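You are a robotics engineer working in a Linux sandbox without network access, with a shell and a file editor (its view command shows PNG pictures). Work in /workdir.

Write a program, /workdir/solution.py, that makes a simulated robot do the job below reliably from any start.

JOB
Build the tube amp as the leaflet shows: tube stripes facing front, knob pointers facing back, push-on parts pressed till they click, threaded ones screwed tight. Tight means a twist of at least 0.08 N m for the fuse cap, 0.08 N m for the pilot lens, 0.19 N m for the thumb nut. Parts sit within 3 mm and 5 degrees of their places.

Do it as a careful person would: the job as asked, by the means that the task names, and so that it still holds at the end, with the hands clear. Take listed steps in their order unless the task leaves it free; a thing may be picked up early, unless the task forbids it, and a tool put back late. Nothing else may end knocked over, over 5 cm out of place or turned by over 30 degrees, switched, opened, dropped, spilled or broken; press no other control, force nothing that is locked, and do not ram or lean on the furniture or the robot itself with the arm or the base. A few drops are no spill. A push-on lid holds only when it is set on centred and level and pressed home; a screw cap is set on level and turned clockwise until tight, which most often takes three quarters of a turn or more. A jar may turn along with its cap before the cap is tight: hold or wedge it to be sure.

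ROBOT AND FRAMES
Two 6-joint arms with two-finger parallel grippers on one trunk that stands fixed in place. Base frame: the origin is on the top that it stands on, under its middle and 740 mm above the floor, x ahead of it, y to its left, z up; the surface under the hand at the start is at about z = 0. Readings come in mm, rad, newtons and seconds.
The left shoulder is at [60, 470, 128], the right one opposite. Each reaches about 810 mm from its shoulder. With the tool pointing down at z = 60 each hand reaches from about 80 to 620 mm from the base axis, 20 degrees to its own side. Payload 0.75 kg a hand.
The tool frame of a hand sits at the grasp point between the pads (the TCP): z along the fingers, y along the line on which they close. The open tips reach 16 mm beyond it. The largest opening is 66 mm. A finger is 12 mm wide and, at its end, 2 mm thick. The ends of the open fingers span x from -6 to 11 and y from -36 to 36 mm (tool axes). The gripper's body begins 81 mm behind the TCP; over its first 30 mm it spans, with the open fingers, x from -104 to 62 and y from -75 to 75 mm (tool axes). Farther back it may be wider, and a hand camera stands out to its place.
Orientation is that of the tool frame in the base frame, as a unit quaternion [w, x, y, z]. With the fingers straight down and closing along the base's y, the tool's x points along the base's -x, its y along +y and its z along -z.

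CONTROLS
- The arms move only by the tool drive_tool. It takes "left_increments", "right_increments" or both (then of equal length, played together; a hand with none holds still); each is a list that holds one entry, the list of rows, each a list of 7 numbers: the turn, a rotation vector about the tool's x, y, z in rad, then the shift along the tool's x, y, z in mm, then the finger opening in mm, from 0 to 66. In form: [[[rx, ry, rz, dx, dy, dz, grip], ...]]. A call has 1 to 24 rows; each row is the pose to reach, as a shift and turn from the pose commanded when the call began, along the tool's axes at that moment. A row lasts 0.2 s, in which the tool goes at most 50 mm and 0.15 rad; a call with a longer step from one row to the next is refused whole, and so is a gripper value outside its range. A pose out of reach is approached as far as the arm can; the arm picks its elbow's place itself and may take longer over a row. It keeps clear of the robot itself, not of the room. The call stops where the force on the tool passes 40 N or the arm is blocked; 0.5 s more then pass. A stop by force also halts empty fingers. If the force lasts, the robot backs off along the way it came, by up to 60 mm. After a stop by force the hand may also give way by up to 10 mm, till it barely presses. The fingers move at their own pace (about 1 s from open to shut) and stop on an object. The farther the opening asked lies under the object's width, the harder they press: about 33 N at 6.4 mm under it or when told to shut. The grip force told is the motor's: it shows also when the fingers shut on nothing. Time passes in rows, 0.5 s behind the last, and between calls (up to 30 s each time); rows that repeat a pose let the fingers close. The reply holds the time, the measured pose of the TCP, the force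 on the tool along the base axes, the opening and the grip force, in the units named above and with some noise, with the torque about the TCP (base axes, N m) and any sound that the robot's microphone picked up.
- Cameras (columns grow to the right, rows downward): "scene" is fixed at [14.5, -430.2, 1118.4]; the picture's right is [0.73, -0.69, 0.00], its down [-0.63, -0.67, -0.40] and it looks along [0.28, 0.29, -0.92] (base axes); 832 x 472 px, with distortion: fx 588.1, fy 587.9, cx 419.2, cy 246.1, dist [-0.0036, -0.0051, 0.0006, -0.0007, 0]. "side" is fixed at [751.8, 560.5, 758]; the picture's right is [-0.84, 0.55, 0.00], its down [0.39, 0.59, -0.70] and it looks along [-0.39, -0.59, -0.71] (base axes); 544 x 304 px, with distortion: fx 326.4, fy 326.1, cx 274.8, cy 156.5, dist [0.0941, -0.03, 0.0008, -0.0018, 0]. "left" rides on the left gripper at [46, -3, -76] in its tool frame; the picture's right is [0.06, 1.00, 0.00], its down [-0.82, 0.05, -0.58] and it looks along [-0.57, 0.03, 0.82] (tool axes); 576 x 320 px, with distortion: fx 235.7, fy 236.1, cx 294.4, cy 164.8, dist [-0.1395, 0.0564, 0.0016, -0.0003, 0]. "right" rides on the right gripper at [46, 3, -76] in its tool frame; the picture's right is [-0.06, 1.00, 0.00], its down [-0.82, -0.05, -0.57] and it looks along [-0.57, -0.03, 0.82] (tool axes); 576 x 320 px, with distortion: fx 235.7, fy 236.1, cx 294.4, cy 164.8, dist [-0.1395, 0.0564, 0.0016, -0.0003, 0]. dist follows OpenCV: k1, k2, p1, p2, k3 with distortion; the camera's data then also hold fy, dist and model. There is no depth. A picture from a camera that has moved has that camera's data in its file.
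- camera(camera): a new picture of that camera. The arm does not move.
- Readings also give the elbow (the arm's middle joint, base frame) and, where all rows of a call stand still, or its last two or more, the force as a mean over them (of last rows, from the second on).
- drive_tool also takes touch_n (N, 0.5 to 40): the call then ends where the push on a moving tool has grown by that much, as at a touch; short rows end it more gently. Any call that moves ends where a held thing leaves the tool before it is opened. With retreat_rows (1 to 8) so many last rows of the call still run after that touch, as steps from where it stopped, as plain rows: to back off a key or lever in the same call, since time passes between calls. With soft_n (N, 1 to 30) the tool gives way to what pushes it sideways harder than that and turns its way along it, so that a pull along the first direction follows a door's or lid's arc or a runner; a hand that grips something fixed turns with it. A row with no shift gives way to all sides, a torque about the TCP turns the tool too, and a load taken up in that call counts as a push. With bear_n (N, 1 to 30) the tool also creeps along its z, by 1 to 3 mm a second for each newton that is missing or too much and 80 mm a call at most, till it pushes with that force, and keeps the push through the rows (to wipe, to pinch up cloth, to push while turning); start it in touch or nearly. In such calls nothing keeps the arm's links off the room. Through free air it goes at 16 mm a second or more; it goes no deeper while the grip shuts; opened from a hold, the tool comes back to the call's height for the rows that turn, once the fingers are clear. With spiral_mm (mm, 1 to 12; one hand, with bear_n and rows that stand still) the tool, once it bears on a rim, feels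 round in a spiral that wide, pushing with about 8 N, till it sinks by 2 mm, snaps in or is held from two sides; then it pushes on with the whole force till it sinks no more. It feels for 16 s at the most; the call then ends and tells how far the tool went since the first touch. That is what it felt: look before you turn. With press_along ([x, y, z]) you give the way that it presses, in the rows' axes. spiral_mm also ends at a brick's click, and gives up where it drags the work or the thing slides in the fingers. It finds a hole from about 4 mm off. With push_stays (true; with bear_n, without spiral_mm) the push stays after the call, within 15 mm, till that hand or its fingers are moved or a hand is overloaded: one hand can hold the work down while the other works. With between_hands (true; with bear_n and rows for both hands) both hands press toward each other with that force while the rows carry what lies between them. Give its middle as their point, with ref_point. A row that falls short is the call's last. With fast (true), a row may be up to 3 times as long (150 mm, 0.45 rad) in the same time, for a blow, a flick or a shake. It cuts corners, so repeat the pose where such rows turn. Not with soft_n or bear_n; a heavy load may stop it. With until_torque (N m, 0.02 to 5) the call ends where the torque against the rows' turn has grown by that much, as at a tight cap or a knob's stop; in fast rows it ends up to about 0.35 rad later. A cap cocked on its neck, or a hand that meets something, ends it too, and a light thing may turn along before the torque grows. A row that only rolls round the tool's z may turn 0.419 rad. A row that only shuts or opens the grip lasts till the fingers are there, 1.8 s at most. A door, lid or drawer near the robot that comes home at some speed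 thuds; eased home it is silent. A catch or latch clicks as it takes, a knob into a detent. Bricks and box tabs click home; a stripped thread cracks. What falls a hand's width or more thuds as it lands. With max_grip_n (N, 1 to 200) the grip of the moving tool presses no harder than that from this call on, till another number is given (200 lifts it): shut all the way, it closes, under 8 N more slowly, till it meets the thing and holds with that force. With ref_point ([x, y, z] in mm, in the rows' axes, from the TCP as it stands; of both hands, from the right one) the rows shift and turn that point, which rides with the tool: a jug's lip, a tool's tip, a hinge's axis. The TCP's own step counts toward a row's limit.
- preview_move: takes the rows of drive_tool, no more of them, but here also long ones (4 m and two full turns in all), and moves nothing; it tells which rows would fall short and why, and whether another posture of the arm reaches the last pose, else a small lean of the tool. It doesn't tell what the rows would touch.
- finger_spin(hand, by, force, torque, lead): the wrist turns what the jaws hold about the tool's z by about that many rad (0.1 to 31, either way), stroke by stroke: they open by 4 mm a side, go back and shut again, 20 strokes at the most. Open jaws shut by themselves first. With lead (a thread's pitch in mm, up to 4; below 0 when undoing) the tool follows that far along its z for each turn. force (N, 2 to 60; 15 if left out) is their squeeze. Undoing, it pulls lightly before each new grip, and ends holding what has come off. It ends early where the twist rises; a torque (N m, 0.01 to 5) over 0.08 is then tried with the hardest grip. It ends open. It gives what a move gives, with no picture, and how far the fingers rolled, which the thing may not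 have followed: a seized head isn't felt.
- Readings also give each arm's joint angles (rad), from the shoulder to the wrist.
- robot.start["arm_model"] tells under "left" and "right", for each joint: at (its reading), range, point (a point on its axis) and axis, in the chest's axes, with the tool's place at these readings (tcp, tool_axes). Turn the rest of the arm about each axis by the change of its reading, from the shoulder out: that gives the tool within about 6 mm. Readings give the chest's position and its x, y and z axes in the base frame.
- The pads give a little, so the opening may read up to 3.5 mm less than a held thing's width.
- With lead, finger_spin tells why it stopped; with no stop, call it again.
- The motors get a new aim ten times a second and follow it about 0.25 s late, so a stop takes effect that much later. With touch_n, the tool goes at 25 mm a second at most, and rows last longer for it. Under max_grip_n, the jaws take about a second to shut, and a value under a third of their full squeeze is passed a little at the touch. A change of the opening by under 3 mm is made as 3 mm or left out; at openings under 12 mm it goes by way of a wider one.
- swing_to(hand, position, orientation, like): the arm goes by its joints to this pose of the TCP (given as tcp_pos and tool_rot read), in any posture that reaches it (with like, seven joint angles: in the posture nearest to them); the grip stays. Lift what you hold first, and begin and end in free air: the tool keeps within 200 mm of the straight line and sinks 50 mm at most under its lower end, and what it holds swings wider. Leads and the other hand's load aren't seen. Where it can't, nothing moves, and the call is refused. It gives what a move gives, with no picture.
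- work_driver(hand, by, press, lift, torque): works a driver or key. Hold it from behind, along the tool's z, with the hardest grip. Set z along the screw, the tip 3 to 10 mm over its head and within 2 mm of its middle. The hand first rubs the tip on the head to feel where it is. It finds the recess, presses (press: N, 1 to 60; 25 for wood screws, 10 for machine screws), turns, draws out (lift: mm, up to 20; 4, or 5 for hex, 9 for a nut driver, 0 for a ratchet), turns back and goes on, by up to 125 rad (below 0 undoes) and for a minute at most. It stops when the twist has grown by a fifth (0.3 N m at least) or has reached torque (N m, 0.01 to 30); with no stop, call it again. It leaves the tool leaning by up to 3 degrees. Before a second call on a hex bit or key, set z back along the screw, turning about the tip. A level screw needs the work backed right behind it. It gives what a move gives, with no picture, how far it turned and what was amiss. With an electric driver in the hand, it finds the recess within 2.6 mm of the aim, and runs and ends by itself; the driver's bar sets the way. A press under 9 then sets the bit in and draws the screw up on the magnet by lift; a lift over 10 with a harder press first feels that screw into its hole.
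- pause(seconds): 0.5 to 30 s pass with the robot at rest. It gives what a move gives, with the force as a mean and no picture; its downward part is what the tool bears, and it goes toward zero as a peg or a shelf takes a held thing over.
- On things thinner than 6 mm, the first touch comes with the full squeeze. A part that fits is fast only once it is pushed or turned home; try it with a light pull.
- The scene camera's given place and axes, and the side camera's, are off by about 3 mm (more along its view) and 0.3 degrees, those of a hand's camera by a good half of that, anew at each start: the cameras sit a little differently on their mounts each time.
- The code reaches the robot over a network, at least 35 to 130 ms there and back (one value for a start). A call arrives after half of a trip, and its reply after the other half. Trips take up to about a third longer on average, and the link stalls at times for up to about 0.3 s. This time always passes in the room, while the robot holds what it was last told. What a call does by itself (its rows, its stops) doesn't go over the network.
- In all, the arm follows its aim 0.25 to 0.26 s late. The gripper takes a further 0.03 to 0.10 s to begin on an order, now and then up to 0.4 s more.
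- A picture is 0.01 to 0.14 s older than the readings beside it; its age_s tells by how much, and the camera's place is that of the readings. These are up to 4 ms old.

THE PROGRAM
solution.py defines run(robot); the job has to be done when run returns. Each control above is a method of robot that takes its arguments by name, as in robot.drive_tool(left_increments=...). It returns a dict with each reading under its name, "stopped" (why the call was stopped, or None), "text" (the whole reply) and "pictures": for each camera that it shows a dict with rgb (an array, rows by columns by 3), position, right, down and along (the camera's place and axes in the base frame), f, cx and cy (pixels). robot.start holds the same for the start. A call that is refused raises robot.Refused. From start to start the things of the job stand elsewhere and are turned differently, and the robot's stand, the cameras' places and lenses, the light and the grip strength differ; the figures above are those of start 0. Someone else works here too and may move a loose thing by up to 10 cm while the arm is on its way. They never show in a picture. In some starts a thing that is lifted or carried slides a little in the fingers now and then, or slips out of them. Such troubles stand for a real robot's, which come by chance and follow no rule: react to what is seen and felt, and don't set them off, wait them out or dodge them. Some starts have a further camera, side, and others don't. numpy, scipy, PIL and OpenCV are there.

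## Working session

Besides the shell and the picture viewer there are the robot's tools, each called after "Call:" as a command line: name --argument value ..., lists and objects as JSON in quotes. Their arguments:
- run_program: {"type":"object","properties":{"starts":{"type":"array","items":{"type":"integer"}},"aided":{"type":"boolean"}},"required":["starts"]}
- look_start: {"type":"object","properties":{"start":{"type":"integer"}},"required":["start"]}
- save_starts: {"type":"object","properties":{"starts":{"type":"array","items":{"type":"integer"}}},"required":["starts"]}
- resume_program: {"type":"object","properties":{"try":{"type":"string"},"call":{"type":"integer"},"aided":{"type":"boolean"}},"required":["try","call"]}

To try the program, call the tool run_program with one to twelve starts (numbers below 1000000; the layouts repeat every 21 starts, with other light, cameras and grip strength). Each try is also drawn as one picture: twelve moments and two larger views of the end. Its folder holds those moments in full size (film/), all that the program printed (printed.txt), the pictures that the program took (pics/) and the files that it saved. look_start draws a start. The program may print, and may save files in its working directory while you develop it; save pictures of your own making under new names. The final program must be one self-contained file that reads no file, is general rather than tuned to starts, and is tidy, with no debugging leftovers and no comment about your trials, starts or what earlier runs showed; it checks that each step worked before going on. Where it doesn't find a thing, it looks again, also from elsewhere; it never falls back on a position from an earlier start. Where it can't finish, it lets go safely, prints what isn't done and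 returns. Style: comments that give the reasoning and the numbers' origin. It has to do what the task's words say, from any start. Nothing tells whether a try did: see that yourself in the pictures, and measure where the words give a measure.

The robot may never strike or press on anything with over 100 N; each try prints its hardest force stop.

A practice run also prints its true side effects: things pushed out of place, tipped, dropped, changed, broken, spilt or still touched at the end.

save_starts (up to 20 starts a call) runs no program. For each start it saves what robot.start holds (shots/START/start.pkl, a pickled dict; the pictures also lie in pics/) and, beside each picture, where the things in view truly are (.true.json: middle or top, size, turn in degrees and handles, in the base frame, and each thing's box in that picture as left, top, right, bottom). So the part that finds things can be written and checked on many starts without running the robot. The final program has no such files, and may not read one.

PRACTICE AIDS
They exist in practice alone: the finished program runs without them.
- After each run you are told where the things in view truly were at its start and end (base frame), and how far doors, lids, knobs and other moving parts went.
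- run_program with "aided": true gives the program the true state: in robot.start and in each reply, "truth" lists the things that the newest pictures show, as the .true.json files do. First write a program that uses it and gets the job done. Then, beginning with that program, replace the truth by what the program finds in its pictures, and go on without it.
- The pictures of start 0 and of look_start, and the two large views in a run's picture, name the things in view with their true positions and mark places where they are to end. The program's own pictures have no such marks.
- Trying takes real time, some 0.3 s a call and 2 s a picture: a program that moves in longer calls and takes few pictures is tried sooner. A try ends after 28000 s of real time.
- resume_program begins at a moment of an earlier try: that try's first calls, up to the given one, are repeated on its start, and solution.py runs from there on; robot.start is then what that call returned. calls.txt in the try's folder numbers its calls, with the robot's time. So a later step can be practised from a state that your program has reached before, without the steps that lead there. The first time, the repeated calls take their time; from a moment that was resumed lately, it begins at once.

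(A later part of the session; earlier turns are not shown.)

```bash
cd /workdir && cat x/dev.py && cat x/r.py && cat runs/045_start228/printed.txt | tail -30
```

```text
# ---- development wrapper: logs pictures, calls and state
import pickle,time,sys,os,json,traceback,builtins
np.set_printoptions(precision=1,suppress=True,linewidth=220)
def wrap(a): return (a+np.pi)%(2*np.pi)-np.pi
LOG=[];MOT=[];SNAP=[];TR=open('trace.txt','w') if __name__!='core' else sys.stdout;DEV={}
TNAMES={'tube shield':'shield','filter capacitor':'capacitor','power tube':'power tube','rectifier tube':'rectifier','small tube':'small tube','amp knob':'knob','tube guard':'guard'}
def trace(*a): print(f"[{DEV['robot'].n}]",*a,file=TR,flush=True)
def things(r):
    t=r.get('truth');return t if isinstance(t,list) or t is None else t['things']
def extra(r):
    L=[l for l in r['text'].split('\n') if not l.startswith(('left_','right_','time','chest','truth','stops so')) and 'joints allow' not in l]
    return ' | '.join(l[:300].split('; the commanded')[0] for l in L if l.strip())
def stack(): return '>'.join(f.name for f in traceback.extract_stack() if f.filename==stack.__code__.co_filename and f.name not in('stack','call','run','wrapped','drive','follow','glide','<lambda>','run0','<module>','logged_look'))
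class Logged:
    def __init__(s,robot): s.r=robot;s.start=robot.start;s.n=0;s.last=robot.start;s.truth=things(robot.start);DEV['robot']=s
    def __getattr__(s,name):
        f=getattr(s.r,name)
        if name=='Refused': return f
        def call(**kw):
            r=f(**kw);s.n+=1;s.truth=things(r) or s.truth
            if name!='camera':
                s.last=r;h='left' if 'left_increments' in kw else 'right';o={k:(np.round(v,2).tolist() if isinstance(v,list) else v) for k,v in kw.items() if 'increments' not in k}
                a=DEV['cell'].arms[h=='right'] if 'cell' in DEV else None;rows=kw.get(h+'_increments',[[]])[0]
                q=r[h+'_tool_rot'];MOT.append(dict(n=s.n,h=h,rows=rows,o=o,name=name,r={k:r[k] for k in r if k.startswith(h) or k in('stopped','time')},tag=stack(),text=extra(r)))
                q=r[h+'_tool_rot'];R=Rotation.from_quat([*q[1:],q[0]]).as_matrix();T=a.tool_at(solve_joints(a.shoulder,pose(r[h+'_tcp_pos'],R))) if a else np.eye(4)
                if a and a.__dict__.get('errors') is not None and DEV['cell'].chassis.frame is not None: T=inv(DEV['cell'].chassis.frame)@T
                trace('   ',h[0],'>'.join(stack().split('>')[-2:]),len(rows),o or '',f"t{r['time']:.0f} p{place_of(T)} w{r[h+'_width']} F{np.array(r[h+'_ft_force'])} Tz{np.dot(r[h+'_wrist_torque'],R[:,2]):.2f}/{r[h+'_wrist_torque'][2]:.2f}",extra(r))
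            return r
        return call
def state(c):
    j=DEV.get('job');S=j.seats if j else []
    return dict(call=DEV['robot'].n,arms=[{k:np.copy(getattr(a,k)) for k in('errors','doubt','friction','opening','command')} for a in c.arms],
      stands=[(s.frame,s.doubt) for s in(c.chassis,*c.boards,c.leaflet)],unseen=bool(c.unseen),mistakes=[(k.name,p) for k,p in c.mistakes],fast=[s.fast for s in S],
      parts=[dict(kind=p.kind.name,frame=p.frame,doubt=p.doubt.copy(),hold=p.hold,seat=S.index(p.seat) if p.seat else None,marked=isinstance(p.shape,Marked),sure=p.sure) for p in c.parts])
def restore(j,st):
    c=j.cell
    for a,d in zip(c.arms,st['arms']):
        for k in('errors','doubt','friction','opening'): v=d[k];setattr(a,k,v if v.ndim else float(v))
        a.command=a.joints+a.friction-SAG
    for s,(f,d) in zip((c.chassis,*c.boards,c.leaflet),st['stands']): s.frame,s.doubt=f,d
    c.parts=[];c.unseen=[]
    for s,f in zip(j.seats,st.get('fast',[])): s.fast=f
    for d in st['parts']:
        p=Part(KINDS[d['kind']],d['frame']);p.doubt=d['doubt'];p.sure=d.get('sure',d['seat'] is not None);c.parts.append(p)
        if d['marked']: p.shape=Marked(p.kind.shape)
        if d['seat'] is not None: p.seat=j.seats[d['seat']];p.seat.part=p
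    c.mistakes=[(KINDS[k],p) for k,p in st.get('mistakes',[])]
def begin(robot,resume=None):
    """resume=(try folder, call): the state saved at that call"""
    robot=Logged(robot)
    if resume:
        now=robot.start;robot.start=pickle.load(open(f"/workdir/shots/{int(resume[0].split('start')[1])%21}/start.pkl",'rb'))
        d=pickle.load(open(f'/workdir/runs/{resume[0]}/log.pkl','rb'));pics={k:dict(p,rgb=robot.start['pictures'][k]['rgb']) for k,p in d['start']['pictures'].items() if k!='side'};robot.start=dict(robot.start,**d['start']);robot.start['pictures']=pics;robot.n=resume[1]
    j=Job(robot)
    if resume:
        r=robot.pause(seconds=0.5)
        for a in j.cell.arms: a.note(r)
        restore(j,[s for s in d['log']+d['snap'] if s['call']==resume[1]][-1]);SNAP.extend(s for s in d['snap'] if s['call']<=resume[1])
    return j
def snap(j): SNAP.append(state(j.cell));dump()
_jinit=Job.__init__
def _j(j,robot): _jinit(j,robot);DEV['job']=j
Job.__init__=_j
def where(p,s):
    f=inv(s.frame)@p.frame;return f"rel{place_of(f)} tilt{np.degrees(angle_between(axis_of(f),Z)):.1f} yaw{np.degrees(yaw_of(f)):.0f}"
def wrap_method(cls,name,after):
    f=getattr(cls,name)
    def wrapped(self,*a,**k):
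        try: r=f(self,*a,**k)
        except Trouble as e: trace(name.upper(),'TROUBLE',e);raise
        try: trace(name.upper(),after(self,r,*a,**k))
        except Exception as e: trace('devbug',repr(e))
        return r
    setattr(cls,name,wrapped)
def tilt_of(T): return round(np.degrees(angle_between(axis_of(T),-Z)))
wrap_method(Cell,'inspect',lambda c,r,p:f"{'' if r else 'TROUBLE the '}{describe(p)} {truth_of(p)}")
wrap_method(Cell,'examine',lambda c,r,p,v:f"{p.kind.name} v{len(v)} {[round(100*x) for x in r]}")
wrap_method(Planner,'plan',lambda s,m,p,seat:f"{p.kind.name} {m.arm.side} cost {m.cost:.1f} tilt {tilt_of(p.frame@m.grasp)}/{tilt_of(m.seat.frame@m.spin@m.grasp)} at {apply(m.grasp,[[PAD,0,7.5]])[0]} to {'seat' if m.seat is seat else place_of(m.seat.frame)} stroke {m.stroke:.1f}")
wrap_method(Planner,'plan_stroke',lambda s,m,p:f"{m.arm.side} cost {m.cost:.1f} tilt {tilt_of(m.grasp)} stroke {m.stroke:.1f}")
wrap_method(Fitter,'sight',lambda s,r,p,v,*a:f"{r} {getattr(p,'share',0) or 0:.2f} moved {getattr(p,'moved',0)} {where(p,p.seat) if p.seat else ''} {truth_of(p)}")
_refine=Thing.refine
def _r(t,*a,**k):
    f=t.frame;t.share=_refine(t,*a,**k);d=twist_between(f,t.frame);t.moved=np.r_[np.degrees(d[:3]),d[3:]];return t.share
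Thing.refine=_r
_look=Cell.look
def logged_look(c,arm):
    v=_look(c,arm);LOG.append(dict(state(c),side=arm.side,frame=v.frame,vdoubt=v.doubt,joints=v.joints,tracked=v.tracked,width=arm.width,tool=arm.tool,tag=stack(),truth=DEV['robot'].truth))
    trace('  look',arm.side[0],'tracked' if v.tracked else '');return v
Cell.look=logged_look
_init=Cell.__init__
def _i(c,robot): _init(c,robot);DEV['cell']=c
Cell.__init__=_i
def truth_of(p,frame=None):
    c=DEV['cell'];T=DEV['robot'].truth
    if not T: return ''
    DEV['tc']=tc=([t for t in T if t['name']=='amp chassis'] or [DEV.get('tc')])[0]
    if tc is None: return ''
    g=c.chassis.frame@inv(shift(*tc['centre'][:2])@turn(Z,rad(tc['yaw']))@shift(0,1));f=inv(g)@(p.frame if frame is None else frame)
    mid=apply(f,[[0,0,p.kind.height/2]])[0];ts=sorted([t for t in T if TNAMES.get(t['name'])==p.kind.name],key=lambda t:norm(mid-t['centre']))
    if not ts or norm(mid-ts[0]['centre'])>60: return ''
    t=ts[0];return f"TRUE-est {t['centre']-mid} tilt {t['tilt']}/{np.degrees(angle_between(axis_of(f),Z)):.0f}"+(f" yaw {np.degrees(wrap(rad(t['yaw'])-yaw_of(f))):.0f}" if p.kind.marked or not p.kind.round else '')
def describe(p): return f"{p.kind.name}@{p.core.round()} ax{(axis_of(p.frame)*100).round()}"
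def dump(): pickle.dump(dict(log=LOG,mot=MOT,snap=SNAP,start={k:x if k!='pictures' else {n:{a:b for a,b in p.items() if a!='rgb'} for n,p in x.items()} for k,x in DEV['robot'].start.items()}),open('log.pkl','wb'))
def held(arm):
    p=arm.part;f=arm.tool@p.hold;return f
def rel(f,s): f=inv(s.frame)@f;return f"rel{place_of(f)} tilt{np.degrees(angle_between(axis_of(f),Z)):.1f} yaw{np.degrees(yaw_of(f)):.0f}"
wrap_method(Fitter,'set_in',lambda s,r,p,m:rel(held(m.arm),m.seat))
wrap_method(Fitter,'press',lambda s,r,a,*k:f"{r} "+(rel(held(a),a.part.seat) if a.part else ''))
wrap_method(Fitter,'stroke',lambda s,r,a,p,*k:f"{r} "+rel(held(a),p.seat))
wrap_method(Planner,'plan_push',lambda s,r,p:f"{describe(p)} {r[0].side} tilt {tilt_of(r[1])} at {place_of(r[1])} push {r[2]}")
wrap_method(Planner,'plan_press',lambda s,r,p,o:f"{r[0].side} tilt {tilt_of(r[1])}")
wrap_method(Cell,'read_mark',lambda c,r,p:f"{r if r is None else round(np.degrees(r),1)} {where(p,p.seat)} {truth_of(p)}")
wrap_method(Part,'match',lambda p,r,v,s:f"v{len(v)} {r[0]:.2f} {r[1]:.2f}"+(' '+where(p,p.seat) if p.seat else ''))
_fill=Job.fill
def _f(j,s):
    i=j.seats.index(s);trace('SEAT',i,s.kind.name)
    try: _fill(j,s)
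    except Trouble as e: trace('FILL TROUBLE',e);raise
    DONE.append(f"{i}@{DEV['robot'].n}");snap(j)
Job.fill=_f;DONE=[]
_print=print
def print(*a,**k):
    if k: return _print(*a,**k)
    _print(f"[{DEV['robot'].n}]",*[str(x)[:150] for x in a]);trace('PRINT',*a)
wrap_method(Job,'check_seated',lambda j,r,s,a:f"{r and round(r,1)} {where(s.part,s)} {truth_of(s.part)}")
wrap_method(Cell,'find_parts',lambda c,r,*a:'missing '+str([k.name for k in KINDS.values() if c.missing(k)])+' '+' '.join(describe(p) for p in r if len(r)<4 or p.kind.count==1))
def run(robot):
    j=begin(robot,RESUME);c=j.cell;t0=time.process_time();w0=time.time()
    try:
        if not RESUME: j.persist(c.get_to_know,j.empty_hands);snap(j);DONE.append(f"known@{DEV['robot'].n}")
        for i in TODO or range(19):
            s=j.seats[i];c.ear.clicks=0;j.planner.snags=[]
            if not s.fast and not j.persist(lambda:j.fill(s),lambda:j.recover(s)) and not s.filled: raise Trouble('seat %d'%i)
            j.empty_hands();j.press_again(s)
    except Trouble as e: print('GAVE UP',e)
    except Exception as e: _print('CRASH',repr(e),[(f.name,f.lineno) for f in traceback.extract_tb(e.__traceback__)][-4:])
    try: j.withdraw()
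    except Exception as e: _print('withdraw',repr(e))
    dump();_print(DONE[-1:],len(DONE),f'cpu {time.process_time()-t0:.0f} wall {time.time()-w0:.0f}');trace('DONE',*DONE)
[135] Trouble: a fuse cap is not where it seemed to be.
[267] Trouble: the fuse cap does not go into its place.
[321] Trouble: the fuse cap does not go into its place.
[361] Trouble: a fuse cap is not where it seemed to be.
[918] Trouble: the shield has levered another part out.
[1087] Trouble: the capacitor has not gone home.
[1180] Trouble: the capacitor has not gone home.
[1231] Trouble: the capacitor has not gone home.
[1294] Trouble: the capacitor has not gone home.
[1323] Trouble: a capacitor is not where it seemed to be.
[1535] Trouble: the left arm was stopped: stopped in row 6 (left hand): the force on the tool passed its limit at 40 N (the readings are from after the stop)
[1747] Trouble: the capacitor has not gone home.
[1838] Trouble: the capacitor has not gone home.
[1904] Trouble: the capacitor has not gone home.
[1976] Trouble: the capacitor has not gone home.
[2044] Trouble: the capacitor has not gone home.
[2104] Trouble: the capacitor has not gone home.
['18@2579'] 19 cpu 553 wall 6107
```

```bash
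cd /workdir && cat src/i_job.py src/h_hands.py
```

```text
# ------------------------------------------------------------------------------------------------
# The job
# ------------------------------------------------------------------------------------------------

TRIES = 12  # for each step


class Job(Fitter):
    def __init__(self, robot):
        super().__init__(robot)
        self.seats = self.cell.seats

    def loose_part(self, seat):
        """The part that stands loose in the seat, or else the one of its kind that is easiest to take."""
        loose = [part for part in self.cell.parts if part.kind is seat.kind and part.seat in (None, seat)]
        if not loose:
            raise Trouble(f"no {seat.kind.name} is to be seen")
        return min(loose, key=lambda part: (not seat.holds(part.frame), self.planner.ease(part, part.frame)))

    def confirm(self, part):
        if not self.cell.inspect(part):
            raise Trouble(f"a {part.kind.name} is not where it seemed to be")

    def plan_with_care(self, part, seat):
        """Plans a move, and anew as long as the hand would come near other parts that haven't been looked at closely."""
        hand = hand_spheres(part.kind.opening)
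        while True:
            move = self.planner.plan(part, seat)
            centres = apply(part.frame @ move.grasp, hand[:, :3])
            near = [other for other in self.cell.parts
                    if not other.checked and not other.seat and clearance(other.solids(), centres, hand[:, 3]) < 15]
            if not near:
                return move
            for other in near:
                self.confirm(other)

    def bring(self, seat):
        """Brings a part to the seat, by way of other places if need be, and holds it there. Gives the last move."""
        part = self.loose_part(seat)
        for _ in range(6):
            self.confirm(part)
            if self.planner.ease(part, part.frame) > 5.5:  # no grasp at all, or only such as have failed
                self.push_free(part)
                continue
            move = self.plan_with_care(part, seat)
            self.pick(part, move)
            self.set_in(part, move)
            if move.seat is seat:
                seat.part, part.seat = part, seat
                return move
            self.open_and_rise(move.arm, part)
            part.loosen(4, 3)
        raise Trouble(f"the {part.kind.name} does not come to its place")

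    def check_seated(self, seat, arm):
        """Looks at the part that the hand has just let go of. Gives how high it is above home, or None if it doesn't show."""
        part = seat.part
        self.cell.slid()
        view, offset = self.cell.look(arm), inv(seat.frame) @ part.frame
        part.frame = seat.frame @ shift(z=np.clip(offset[2, 3], 0, seat.play)) @ turn(Z, yaw_of(offset))
        part.doubt = np.zeros((6, 6))
        if not self.sight(part, view, (0.5, 0.5, 3), (0.4, 0.4, 1.5), part.frame):
            return None
        return place_of(part.frame - seat.frame)[2]

    def push_on(self, seat):
        move, ear = self.bring(seat), self.cell.ear
        arm, part = move.arm, seat.part
        # The guard only lies on its posts; all else clicks, some parts already while they are set in.
        if seat.play and not ear.clicks:
            self.press(arm, seat.frame @ move.spin @ inv(part.hold), place_of(part.hold))
        if ear.clicks < 0:
            part.seat = None
            raise Trouble(f"the {part.kind.name} has levered another part out")
        self.open_and_rise(arm, part)
        height = self.check_seated(seat, arm)
        if seat.play and not ear.clicks and height is not None:
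            height = self.check_seated(seat, self.press_on_top(part))
        if ear.clicks < 1 and (seat.play or height is None or height > 2.5):
            raise Trouble(f"the {part.kind.name} has not gone home")
        # Nothing sets a part straight in its socket, nor does it turn once it has clicked: it must come out again.
        if part.kind.marked and abs(self.cell.read_mark(part) or 0) > rad(3.2):  # of the 5 allowed; the reading may be off by 1.8
            raise Trouble(f"the {part.kind.name} faces the wrong way")

    def screw_in(self, seat):
        if not seat.filled:
            move = self.bring(seat)
            self.stroke(move.arm, seat.part, move.stroke, TIGHT_TWIST)  # till the thread has caught, the part would lean when let go
            self.open_and_rise(move.arm, seat.part)
        part = seat.part
        for _ in range(45):  # a nut takes 38 rad, and far from the arm a stroke is short
            offset = inv(seat.frame) @ part.frame
            part.frame = seat.frame @ shift(z=np.clip(offset[2, 3], 0, seat.play)) @ turn(Z, yaw_of(offset))
            move = self.planner.plan_stroke(part)
            self.grip(part, move)
            seated = self.stroke(move.arm, part, move.stroke, SEATED_TWIST)
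            # A stop takes the load off, so that a second, slow twist starts from nothing and proves the tightness.
            tight = seated and self.stroke(move.arm, part, 0.6, TIGHT_TWIST, 0.04)
            self.open_and_rise(move.arm, part)
            self.cell.slid()
            if tight:
                height = self.check_seated(seat, move.arm)
                if height is None or height < 2.5:
                    return
                # Tight while still high: the thread is crossed.
                self.grip(part, move)
                self.stroke(move.arm, part, -1.5, 1)
                self.open_and_rise(move.arm, part)
        raise Trouble(f"the {part.kind.name} does not get tight")

    def fill(self, seat):
        (self.screw_in if seat.threaded else self.push_on)(seat)
        seat.part.frame, seat.fast = seat.frame, True

    def empty_hands(self):
        """Sets down what a hand holds, unless it stands in its seat or is gone."""
        for arm in self.cell.arms:
            part = arm.part
            if part:
                arm.relax()
                part.move(arm.tool @ part.hold)
            if part and arm.width < part.kind.width - 8:
                arm.part = part.hold = None
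                self.cell.lose(part)
            elif part:
                if not part.seat:
                    self.lift_clear(arm)
                    self.set_in(part, self.planner.plan_aside(arm))
                self.open_and_rise(arm, part)

    def press_again(self, near):
        """A pop without a snap means that a push-on part near this seat is loose. Presses the nearest ones till one clicks."""
        ear, pushed = self.cell.ear, [seat for seat in self.seats[::-1] if seat.fast and seat.play and not seat.threaded]
        suspects = sorted(pushed, key=lambda seat: norm(place_of(seat.frame - near.frame)[:2]))[:3]
        for seat in 2 * suspects:
            if ear.clicks < 0:
                with suppress(Trouble):
                    self.press_on_top(seat.part)
        if suspects and ear.clicks < 0:
            suspects[0].fast = False
        ear.clicks = max(ear.clicks, 0)

    def recover(self, seat):
        """After a trouble: frees the hands and makes sure of where things are."""
        cell = self.cell
        self.planner.snags += [arm.tool for arm in cell.arms]
        self.empty_hands()
        cell.follow_stands()
        for part in cell.parts:
            part.checked = False
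        part = seat.part
        if seat.filled:
            part.seat = None
            if cell.inspect(part) and seat.threaded and seat.holds(part.frame) and axis_of(part.frame)[2] > np.cos(rad(8)):
                part.seat = seat  # its thread has caught
        # What stands loose in the seat may cover the part that has popped out. The next try takes it away.
        if not any(part.kind is seat.kind and not part.seat and seat.holds(part.frame) for part in cell.parts):
            self.press_again(seat)
        for kind in KINDS.values():
            if cell.missing(kind) and (kind is seat.kind or kind in cell.last_seen):
                cell.look_for(kind)

    def persist(self, step, remedy):
        """Tries a step, with the remedy before each further try. Says whether it worked."""
        for attempt in range(TRIES):
            try:
                if attempt:
                    remedy()
                step()
                return True
            except (Trouble, self.cell.robot.Refused) as trouble:
                print(f"Trouble: {trouble}.")
        return False

    def build(self):
        if not self.persist(self.cell.get_to_know, self.empty_hands):
            raise Trouble("the things are not found")
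        for seat in self.seats:
            self.cell.ear.clicks, self.planner.snags = 0, []
            # A part that is in its seat, though not proved fast, doesn't stand in the way of the next steps.
            if not self.persist(lambda: self.fill(seat), lambda: self.recover(seat)) and not seat.filled:
                raise Trouble(f"the {seat.kind.name} can't be fitted")
            self.empty_hands()
            self.press_again(seat)

    def withdraw(self):
        """Lets go and takes the arms away, as far as that can be done."""
        try:
            self.empty_hands()
        except (Trouble, self.cell.robot.Refused):
            for arm in self.cell.arms:
                if arm.part:
                    arm.glide(shift(z=-60) @ arm.tool, step=4, touch_n=8)
                    self.open_and_rise(arm, arm.part)
        for arm in self.cell.arms:
            self.cell.park(arm)


def run(robot):
    job = Job(robot)
    for stage in (job.build, job.withdraw):
        try:
            stage()
        except (Trouble, robot.Refused) as trouble:
            print(f"Stopped: {trouble}.")
    left = [seat.kind.name for seat in job.seats if not seat.fast]
    print("Not done: " + ", ".join(left) if left else "The amp is built.")


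# ------------------------------------------------------------------------------------------------
# Handling the parts
# ------------------------------------------------------------------------------------------------

# Twists in N m. A running thread takes under 0.05. Once the part meets its seat the twist grows by 0.8 a radian,
# and the fingers slip from about 0.3 on, which makes the hand wander and shove the chassis.
# The tight twist is a little over the most that the job asks for, the thumb nuts' 0.19.
SEATED_TWIST, TIGHT_TWIST = 0.11, 0.21
LEAD = 0.17  # mm that a thread advances per radian


class Fitter:
    def __init__(self, robot):
        self.cell = Cell(robot)
        self.planner = Planner(self.cell)

    def move_to(self, arm, tool, **options):
        stopped = arm.glide(tool, **options)
        if stopped:
            raise Trouble(f"the {arm.side} arm was stopped: {stopped}")

    def sight(self, part, view, degrees, mm, frame=None):
        """Corrects the part's pose as this hand's camera sees it, within these bounds. One picture leaves much
        open, so wider bounds are taken only where they fit clearly better. Says whether the part shows."""
        before, fits = (part.frame, part.doubt), []
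        # The guard looks much the same one stripe further on.
        for slid, wider, handicap in [(0, 1, 0), (0, 5, 0.15)] + [(-GUARD_PITCH, 1, 0.05), (GUARD_PITCH, 1, 0.05)] * (not part.kind.round):
            part.frame, part.doubt = before[0] @ shift(slid), before[1]
            part.loosen(wider * np.array(degrees), wider * np.array(mm), frame)
            share = part.refine(view, self.cell.things([part]), VIEW_ERROR)
            if share and share >= 0.5:
                fits.append((share - handicap, part.frame, part.doubt))
        part.frame, part.doubt = max(fits, key=lambda found: found[0])[1:] if fits else before
        return bool(fits)

    def grip(self, part, move):
        """Goes over the part, looks at it once more, comes straight down and shuts the fingers on it."""
        cell, arm, kind = self.cell, move.arm, part.kind
        cell.park(cell.other(arm))
        arm.opening, tool = kind.opening, part.frame @ move.grasp
        cell.travel(arm, arm.joints_for(shift(z=rise_for(kind, part.frame, tool)) @ tool))
        if not self.sight(part, cell.look(arm), 1, (1.5, 1.5, 0.5)):
            raise Trouble(f"the {kind.name} does not show under the hand")
        part.straighten()
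        tool = part.frame @ move.grasp
        self.move_to(arm, shift(z=HOVER / 2 + rise_for(kind, part.frame, tool) - HOVER) @ tool)
        self.move_to(arm, tool, step=8, rest=1)
        arm.settle(tool, across=1.5, upright=1.5)
        before = arm.tool
        arm.set_fingers(0)
        if not -4.5 < arm.width - kind.width < 4:  # the pads give by up to 3.5 mm
            self.open_and_rise(arm, part)
            raise Trouble(f"the fingers missed the {kind.name}")
        # The fingers centre the part between them and turn it square to their faces.
        hold = inv((before + arm.tool) / 2) @ part.frame
        hold = aligned(pose(place_of(hold), rotation(rotation_vector(hold[:3, :3]))), axis_of(hold) * [1, 0, 1])
        middle = apply(hold, [place_of(move.grasp @ shift(PAD, 0, 8)) * [not kind.round, 0, 1]])[0]
        arm.part, part.hold = part, shift(y=-middle[1]) @ hold
        part.frame, part.doubt = arm.tool @ part.hold, np.zeros((6, 6))
        part.loosen((0.3, 1, 0.3), (0.5, 0.3, 0.5), arm.tool @ shift(PAD, 0, 8))
        part.loosen((0, 0, 0.4), 0, part.frame)

    def open_and_rise(self, arm, part):
        if arm.part:
            part.move(arm.tool @ part.hold)
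        if part.seat:  # it can't be below home: a hard press has made the fingers slide down it
            part.move(shift(z=max(place_of(part.seat.frame - part.frame)[2], 0)) @ part.frame)
        arm.set_fingers(max(part.kind.opening, arm.width + 8))
        arm.part = part.hold = None
        self.move_to(arm, shift(z=max(rise_for(part.kind, part.frame, arm.tool), 0)) @ arm.tool, step=10, rest=1)

    def check_hold(self, arm, stand):
        """Looks at the held part and at what is under it. The part may have slid or swung, but only along the pads."""
        part = arm.part
        if arm.width < part.kind.width - 8:
            raise Trouble(f"the {part.kind.name} has slipped out of the fingers")
        view = self.cell.look(arm)
        if isinstance(part.shape, Marked):  # a round part also rolls as it slides
            part.loosen((0, 0, 2.5), 0, part.frame)
        self.sight(part, view, (0.2, 0.7, 0.2), (0.4, 0.2, 0.4), arm.tool @ shift(PAD, 0, 8))
        part.hold = inv(arm.tool) @ part.frame
        if stand in self.cell.boards:  # a board shifts a little whenever something is taken off it
            stand.doubt = stand.doubt + spread((0, 0, 0.5), (1.5, 1.5, 0))
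            stand.refine(view, self.cell.things([stand]), VIEW_ERROR)

    def pick(self, part, move):
        """Takes the part and lifts it out of what it stands in."""
        self.grip(part, move)
        stood_in = [seat for seat in self.cell.sockets(part.kind) if seat.holds(part.frame)]
        part.seat, part.origin = None, stood_in[0] if stood_in else Seat(part.kind, None, part.frame)
        self.move_to(move.arm, shift(z=max(part.origin.depth, 6) + HOVER) @ move.arm.tool, step=6)

    def lift_clear(self, arm):
        """Lifts the held part straight out of whatever it may be in."""
        part, heights = arm.part, np.arange(0, 80, 4)
        centres = apply(shift(z=heights) @ part.frame, part.kind.spheres[:, :3])
        height = heights[np.minimum(clearance([TABLE] + self.cell.things([part]), centres, part.kind.spheres[:, 3]), HOVER / 2).argmax()]
        if height:
            self.move_to(arm, shift(z=height) @ arm.tool, step=6)

    def push_free(self, part):
        """Slides a part that lies too close to other things to be taken."""
        arm, tool, push = self.planner.plan_push(part)
        self.cell.park(self.cell.other(arm))
        arm.opening = 0.0
        self.cell.travel(arm, arm.joints_for(shift(z=60) @ tool))
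        self.move_to(arm, tool, step=8, rest=1)
        arm.settle(tool, across=2, upright=2)
        self.move_to(arm, pose(push) @ tool, step=3, rest=1)
        part.move(pose(push - PUSH_GAP * unit(push)) @ part.frame)
        self.move_to(arm, pose(push - 5 * unit(push)) @ tool, step=3)
        self.move_to(arm, shift(z=60) @ arm.tool, rest=1)
        arm.set_fingers(part.kind.opening)  # shut, they would hide the part from the camera

    def set_in(self, part, move):
        """Carries the part over its seat, aims by the camera and lowers it in."""
        cell, arm, seat = self.cell, move.arm, move.seat

        def tool(height):
            """The tool's pose for the part to be this high above home."""
            return shift(z=height) @ seat.frame @ move.spin @ inv(part.hold)

        def offset():
            return place_of(arm.tool @ part.hold - seat.frame)

        def creep(rim, level):
            """Comes down in short steps, each aimed anew, for a long one ends up to 3 mm aside if the rim holds the part
            back. Ends below the level, or where the part lags by more than a sticking joint would make it."""
            lag = 0
            for _ in range(12):
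                before = offset()[2]
                step = np.clip((before - rim) / 2.5, 2, 6)
                self.move_to(arm, tool(before - step), step=2, rest=1)
                lag = max(lag + offset()[2] - (before - step), 0) * (offset()[2] < rim + 2.5)
                if offset()[2] < level or lag > 2.5 or arm.bearing > SOLID:
                    return

        def sink(level, radius):
            """Feels round for the hole if the part is above the level, unless the hand has strayed so far that aiming
            anew is better. Says whether it got below."""
            if offset()[2] > level and norm(offset()[:2]) < radius + 0.8:
                arm.feel_for_hole(radius)
            return offset()[2] < level and norm(offset()[:2]) < 5  # farther off, it has only slipped down beside the hole

        def lower(radius):
            """Goes past each rim and on to the bottom. Says whether the part got there."""
            for rim in seat.rims:
                self.move_to(arm, tool(rim + 8), step=3, rest=1)
                self.check_hold(arm, seat.stand)
                inside = max(rim - 3.5, seat.play + 1.5)  # the chamfers let it sink by up to 2.6 mm beside the hole
                creep(rim, inside)
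                if not sink(inside, radius):
                    return False
            if offset()[2] > seat.play + 1:
                self.move_to(arm, tool(seat.play), step=3, rest=1)
            arm.follow([arm.joints_for(tool(min(offset()[2], seat.play) - 1))], rest=2, force=6, point=place_of(part.hold), pace=5)
            return sink(min(inside, seat.play + 3), radius + 1)

        def levered():
            return cell.ear.clicks < 0 and seat in cell.seats

        cell.travel(arm, arm.joints_for(tool(seat.depth + HOVER)))
        self.check_hold(arm, seat.stand)
        if not seat.depth:
            # If the part has swung in the fingers the hand may come down first. The part then falls the last few mm.
            if not arm.glide(tool(4), step=6) and arm.bearing < SOLID:
                arm.glide(tool(-1.5), step=2, rest=1)
            return
        for radius in (1.5, 2, 3, 3):  # the least first: a shield has 2 mm of room round its tube, and then levers it out
            if levered():
                raise Trouble(f"the {part.kind.name} has levered another part out")
            if lower(radius) and not levered():
                return
            arm.relax()
            self.move_to(arm, shift(z=seat.depth + HOVER - offset()[2]) @ arm.tool, step=4, rest=1)
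            # The rim may have pushed it up between the fingers, or swung it.
            part.move(arm.tool @ part.hold)
            part.loosen((0, 0, 1), (0, 0, 2), part.frame)
            part.loosen((0.3, 3, 0.3), (1, 0.3, 1), arm.tool @ shift(PAD, 0, 8))
            self.check_hold(arm, seat.stand)
        raise Trouble(f"the {part.kind.name} does not go into its place")

    def press(self, arm, tool, point):
        """Pushes straight down, harder and harder, till something is heard to snap or to pop."""
        ear, joints = self.cell.ear, arm.joints_for(tool)
        clicks = ear.clicks
        for force in (16, 23, 30, 38, 48):
            arm.follow([joints], rest=3, force=force, point=point, pace=5 if force < 32 else 40)
            if ear.clicks != clicks or place_of(arm.tool - tool)[2] < -5:
                break
        arm.relax()

    def press_on_top(self, part):
        """Presses with the finger tips, which bear more than a grip on a smooth part does. Gives the arm."""
        opening = part.kind.width - 12  # the tips then straddle a dome and the hole in a shield
        arm, tool, point = self.planner.plan_press(part, opening)
        self.cell.park(self.cell.other(arm))
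        arm.opening = opening
        self.cell.travel(arm, arm.joints_for(shift(z=2 * HOVER) @ tool))
        self.move_to(arm, shift(z=6) @ tool, step=6, rest=1)
        arm.settle(shift(z=6) @ tool, point)
        self.move_to(arm, tool, step=2)
        self.press(arm, tool, point)
        self.move_to(arm, shift(z=HOVER) @ arm.tool, step=6)
        arm.set_fingers(part.kind.opening)
        return arm

    def stroke(self, arm, part, angle, twist, step=0.12):
        """Turns the held part clockwise about its seat's axis, as far as the arm can. Says whether the twist stopped it."""
        axis = pose(place_of(part.seat.frame))
        angles = np.linspace(0, angle, int(abs(angle) / step) + 2)[1:]
        path = arm.joints_for(axis @ shift(z=-LEAD * angles) @ turn(Z, -angles) @ inv(axis) @ arm.tool)
        smooth = np.abs(np.diff(np.vstack([arm.joints, path]), axis=0)).max(1) < 0.5  # no joint jumps from one end of its range to the other
        path = path[np.cumprod(smooth & (joint_slack(path) > -0.06)) > 0]
        stopped = len(path) and arm.follow(path, rest=2, force=4, point=place_of(part.hold), until_torque=twist)
        if stopped and "torque" not in stopped:
            raise Trouble(f"the {arm.side} arm was stopped: {stopped}")
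        if not stopped:
            arm.relax()
        return bool(stopped)
```

```bash
cd /workdir && cat sm.sh tr.sh; grep -n -E "SEAT|DONE|PRINT|PRESS|CHECK_SEATED|PLAN |PLAN_PRESS|heard" runs/045_start228/trace.txt | awk -F'[][]' '$2>1000 && $2<2200' | cut -c1-260 | sed 's/^[0-9]*://' | head -150
```

```text
#!/bin/bash
# sm.sh run pattern [width]
grep -E "$2" runs/$1/trace.txt | sed 's/ \+/ /g; s/\[ /[/g; s/stopped in row/STOP/; s/(right hand)//; s/(left hand)//; s/(the readings are from after the stop)//; s/{.bear_n[^}]*}//; s/the \(left\|right\) tool went since the first touch/went/; s/{.until_torque.: /{/; s/{.max_grip_n.: /{g/' | cut -c1-${3:-170}
#!/bin/bash
# tr.sh run from to  : trace lines between calls
awk -v a=$2 -v b=$3 '{n=substr($1,2)+0; if(n>=a&&n<=b)print}' runs/$1/trace.txt | sed 's/ \+/ /g; s/\[ /[/g; s/stopped in row/STOP/; s/(right hand)//; s/(left hand)//; s/(the readings are from after the stop)//' | cut -c1-${4:-190}
[1003] PLAN shield left cost 1.8 tilt 45/45 at [-1.8  0.2 51.8] to seat stroke 0.2
[1008] PLAN shield left cost 1.8 tilt 45/45 at [-1.8  0.2 51.8] to seat stroke 0.2
[1031]     l push_on>press 11  t2205 p[-11.  -63.7 114.5] w28.4 F[ 1.9 -6.8 23.3] Tz-0.09/0.10 heard: snap
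[1032] PRESS None rel[ 0.   0.5 -0.4] tilt0.2 yaw100
[1035] CHECK_SEATED 0.2 rel[ 0.  -0.   0.2] tilt0.2 yaw100 TRUE-est [-1.1  0.1 -0.2] tilt 0/0
[1035] SEAT 11 capacitor
[1040] PLAN capacitor left cost 1.5 tilt 45/45 at [-1.8 -0.1 65.8] to seat stroke 0.2
[1066] PRESS None rel[-3.4  2.3 -4.6] tilt1.1 yaw-20
[1069] CHECK_SEATED -0.7 rel[-0.3 -0.2 -0.7] tilt0.1 yaw-20 TRUE-est [-0.9  0.7  0.7] tilt 180/0
[1069] PLAN_PRESS right tilt 10
[1084] PRESS None 
[1087] CHECK_SEATED -0.1 rel[-0.3 -0.1 -0.1] tilt0.2 yaw-20 TRUE-est [-0.9  0.6  0.1] tilt 180/0
[1087] PRINT Trouble: the capacitor has not gone home.
[1134] SEAT 11 capacitor
[1140] PLAN capacitor right cost 0.2 tilt 8/15 at [-0.2 -0.6 40.4] to seat stroke 2.8
[1164] PRESS None rel[ 1.9  0.5 -6.8] tilt0.8 yaw130
[1167] CHECK_SEATED -0.2 rel[ 0.2  0.  -0.2] tilt0.1 yaw130 TRUE-est [-1.   0.1  0.2] tilt 180/0
[1167] PLAN_PRESS right tilt 10
[1177] PRESS None 
[1180] CHECK_SEATED -0.3 rel[ 0.3  0.  -0.3] tilt0.2 yaw130 TRUE-est [-0.9  0.3  0.3] tilt 180/0
[1180] PRINT Trouble: the capacitor has not gone home.
[1189] SEAT 11 capacitor
[1194] PLAN capacitor right cost 0.2 tilt 15/15 at [ 0.1 -0.6 54.4] to seat stroke 0.9
[1216] PRESS None rel[ 0.9 -0.  -7.5] tilt0.8 yaw-10
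[1219] CHECK_SEATED -0.1 rel[-0.1 -0.1 -0.1] tilt0.1 yaw-10 TRUE-est [ 0.1 -0.2  0.1] tilt 180/0
[1219] PLAN_PRESS right tilt 10
[1228] PRESS None 
[1231] CHECK_SEATED 0.0 rel[-0.1 -0.1  0. ] tilt0.2 yaw-10 TRUE-est [-0.  -0.2 -0. ] tilt 180/0
[1231] PRINT Trouble: the capacitor has not gone home.
[1249] SEAT 11 capacitor
[1254] PLAN capacitor right cost 0.6 tilt 0/0 at [ 0.  -0.  35.5] to seat stroke 5.2
[1279] PRESS None rel[  1.2  -0.4 -13.5] tilt1.1 yaw-10
[1282] CHECK_SEATED 0.3 rel[-0.   0.   0.3] tilt0.4 yaw-10 TRUE-est [-0.8 -0.1 -0.3] tilt 180/0
[1282] PLAN_PRESS right tilt 10
[1291] PRESS None 
[1294] CHECK_SEATED 0.4 rel[0.  0.2 0.4] tilt0.5 yaw-10 TRUE-est [-1.9 -0.1 -0.4] tilt 180/0
[1294] PRINT Trouble: the capacitor has not gone home.
[1312] SEAT 11 capacitor
[1323] PRINT Trouble: a capacitor is not where it seemed to be.
[1499] SEAT 11 capacitor
[1503] PLAN capacitor left cost 3.3 tilt 15/15 at [-2.4  0.4 37.4] to [ 61.  204.9  13.6] stroke 0.0
[1525] PLAN capacitor left cost 1.7 tilt 45/45 at [-1.8  0.  53.8] to seat stroke 0.3
[1535] PRINT Trouble: the left arm was stopped: stopped in row 6 (left hand): the force on the tool passed its limit at 40 N (the readings are from after the stop); the commanded pose is now the measured one.
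[1697] SEAT 11 capacitor
[1708] PLAN capacitor right cost 1.1 tilt 15/15 at [-0.4  0.5 35.6] to seat stroke 3.1
[1732] PRESS None rel[ 0.7  0.7 -7.5] tilt0.6 yaw90
[1735] CHECK_SEATED 0.0 rel[-0.   0.1  0. ] tilt0.3 yaw90 TRUE-est [-1.1  0.8 -0. ] tilt 180/0
[1735] PLAN_PRESS right tilt 10
[1744] PRESS None 
[1747] CHECK_SEATED -0.1 rel[-0.  -0.3 -0.1] tilt0.2 yaw90 TRUE-est [-0.7  0.9  0.1] tilt 180/0
[1747] PRINT Trouble: the capacitor has not gone home.
[1787] SEAT 11 capacitor
[1795] PLAN capacitor right cost 1.1 tilt 15/15 at [-0.4 -0.5 35.6] to seat stroke 3.1
[1822] PRESS None rel[ 0.7  0.1 -5.7] tilt0.8 yaw-10
[1825] CHECK_SEATED 0.1 rel[0.  0.  0.1] tilt0.4 yaw-10 TRUE-est [-0.9  0.9 -0.1] tilt 180/0
[1825] PLAN_PRESS right tilt 10
[1835] PRESS None 
[1838] CHECK_SEATED -0.0 rel[-0.3 -0.2 -0. ] tilt0.1 yaw-10 TRUE-est [-0.8  0.6  0. ] tilt 180/0
[1838] PRINT Trouble: the capacitor has not gone home.
[1853] SEAT 11 capacitor
[1859] PLAN capacitor right cost 1.1 tilt 15/15 at [-0.5 -0.4 35.6] to seat stroke 3.1
[1888] PRESS None rel[ 0.6  0.1 -5.3] tilt0.4 yaw-0
[1891] CHECK_SEATED -0.1 rel[ 0.1 -0.  -0.1] tilt0.2 yaw-0 TRUE-est [-0.9  0.1  0.1] tilt 180/0
[1891] PLAN_PRESS right tilt 20
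[1901] PRESS None 
[1904] CHECK_SEATED 0.1 rel[0.1 0.  0.1] tilt0.1 yaw-0 TRUE-est [-0.9  0.1 -0.1] tilt 180/0
[1904] PRINT Trouble: the capacitor has not gone home.
[1921] SEAT 11 capacitor
[1937] PLAN capacitor right cost 2.1 tilt 5/0 at [ 0.  -0.  35.5] to seat stroke 5.6
[1960] PRESS None rel[ 0.8  0.7 -4.7] tilt0.1 yaw20
[1963] CHECK_SEATED 0.3 rel[-0.2  0.1  0.3] tilt0.3 yaw20 TRUE-est [-0.9  0.8 -0.3] tilt 180/0
[1963] PLAN_PRESS right tilt 0
[1973] PRESS None 
[1976] CHECK_SEATED 0.3 rel[-0.1  0.1  0.3] tilt0.3 yaw20 TRUE-est [-1.   0.8 -0.3] tilt 180/0
[1976] PRINT Trouble: the capacitor has not gone home.
[1984] SEAT 11 capacitor
[1996] PLAN capacitor left cost 2.1 tilt 32/30 at [ 0.8  1.  35.8] to seat stroke 0.3
[2028] PRESS None rel[-0.   0.9 -2.7] tilt0.2 yaw-20
[2031] CHECK_SEATED -0.2 rel[-0.2 -0.  -0.2] tilt0.2 yaw-20 TRUE-est [-1.  -0.3  0.2] tilt 180/0
[2031] PLAN_PRESS left tilt 30
[2041] PRESS None 
[2044] CHECK_SEATED 0.5 rel[0.1 0.1 0.5] tilt0.2 yaw-20 TRUE-est [-1.2  0.2 -0.5] tilt 180/0
[2044] PRINT Trouble: the capacitor has not gone home.
[2053] SEAT 11 capacitor
[2058] PLAN capacitor left cost 2.1 tilt 30/30 at [ 0.2  1.2 35.8] to seat stroke 0.3
[2087] PRESS None rel[-2.  -0.3 -6.2] tilt0.7 yaw-50
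[2090] CHECK_SEATED -0.7 rel[-0.1 -0.2 -0.7] tilt0.3 yaw-50 TRUE-est [-0.6 -0.2  0.7] tilt 180/0
[2090] PLAN_PRESS left tilt 30
[2101] PRESS None 
[2104] CHECK_SEATED -0.5 rel[ 0.  -0.3 -0.5] tilt0.2 yaw-50 TRUE-est [-0.6 -0.   0.5] tilt 180/0
[2104] PRINT Trouble: the capacitor has not gone home.
[2104] SEAT 12 capacitor
[2110] PLAN capacitor right cost 1.5 tilt 45/45 at [-1.7  0.3 65.8] to seat stroke 0.7
[2157]     r push_on>press 7  t4608 p[ 32.9  78.7 128.8] w26.6 F[-8.5 -5.3 17.1] Tz0.01/-0.23 heard: snap
[2158] PRESS None rel[ 2.4  1.6 -1.5] tilt0.9 yaw-120
[2161] CHECK_SEATED -0.4 rel[ 0.   0.1 -0.4] tilt0.2 yaw-120 TRUE-est [-1.  -0.   0.4] tilt 0/0
[2161] SEAT 13 power tube
[2169] PLAN power tube left cost 0.2 tilt 15/15 at [ 0.6  0.2 67.6] to seat stroke 0.9
[2173] PLAN power tube left cost 0.2 tilt 15/15 at [-0.6  0.2 60.4] to seat stroke 0.0
[2196]     l push_on>press 7  t4682 p[-58.2   1.2 121.4] w27.2 F[ 11.5 -16.   26. ] Tz0.13/-0.19 heard: snap
[2197] PRESS None rel[ 0.1  2.  -2. ] tilt0.4 yaw0
```

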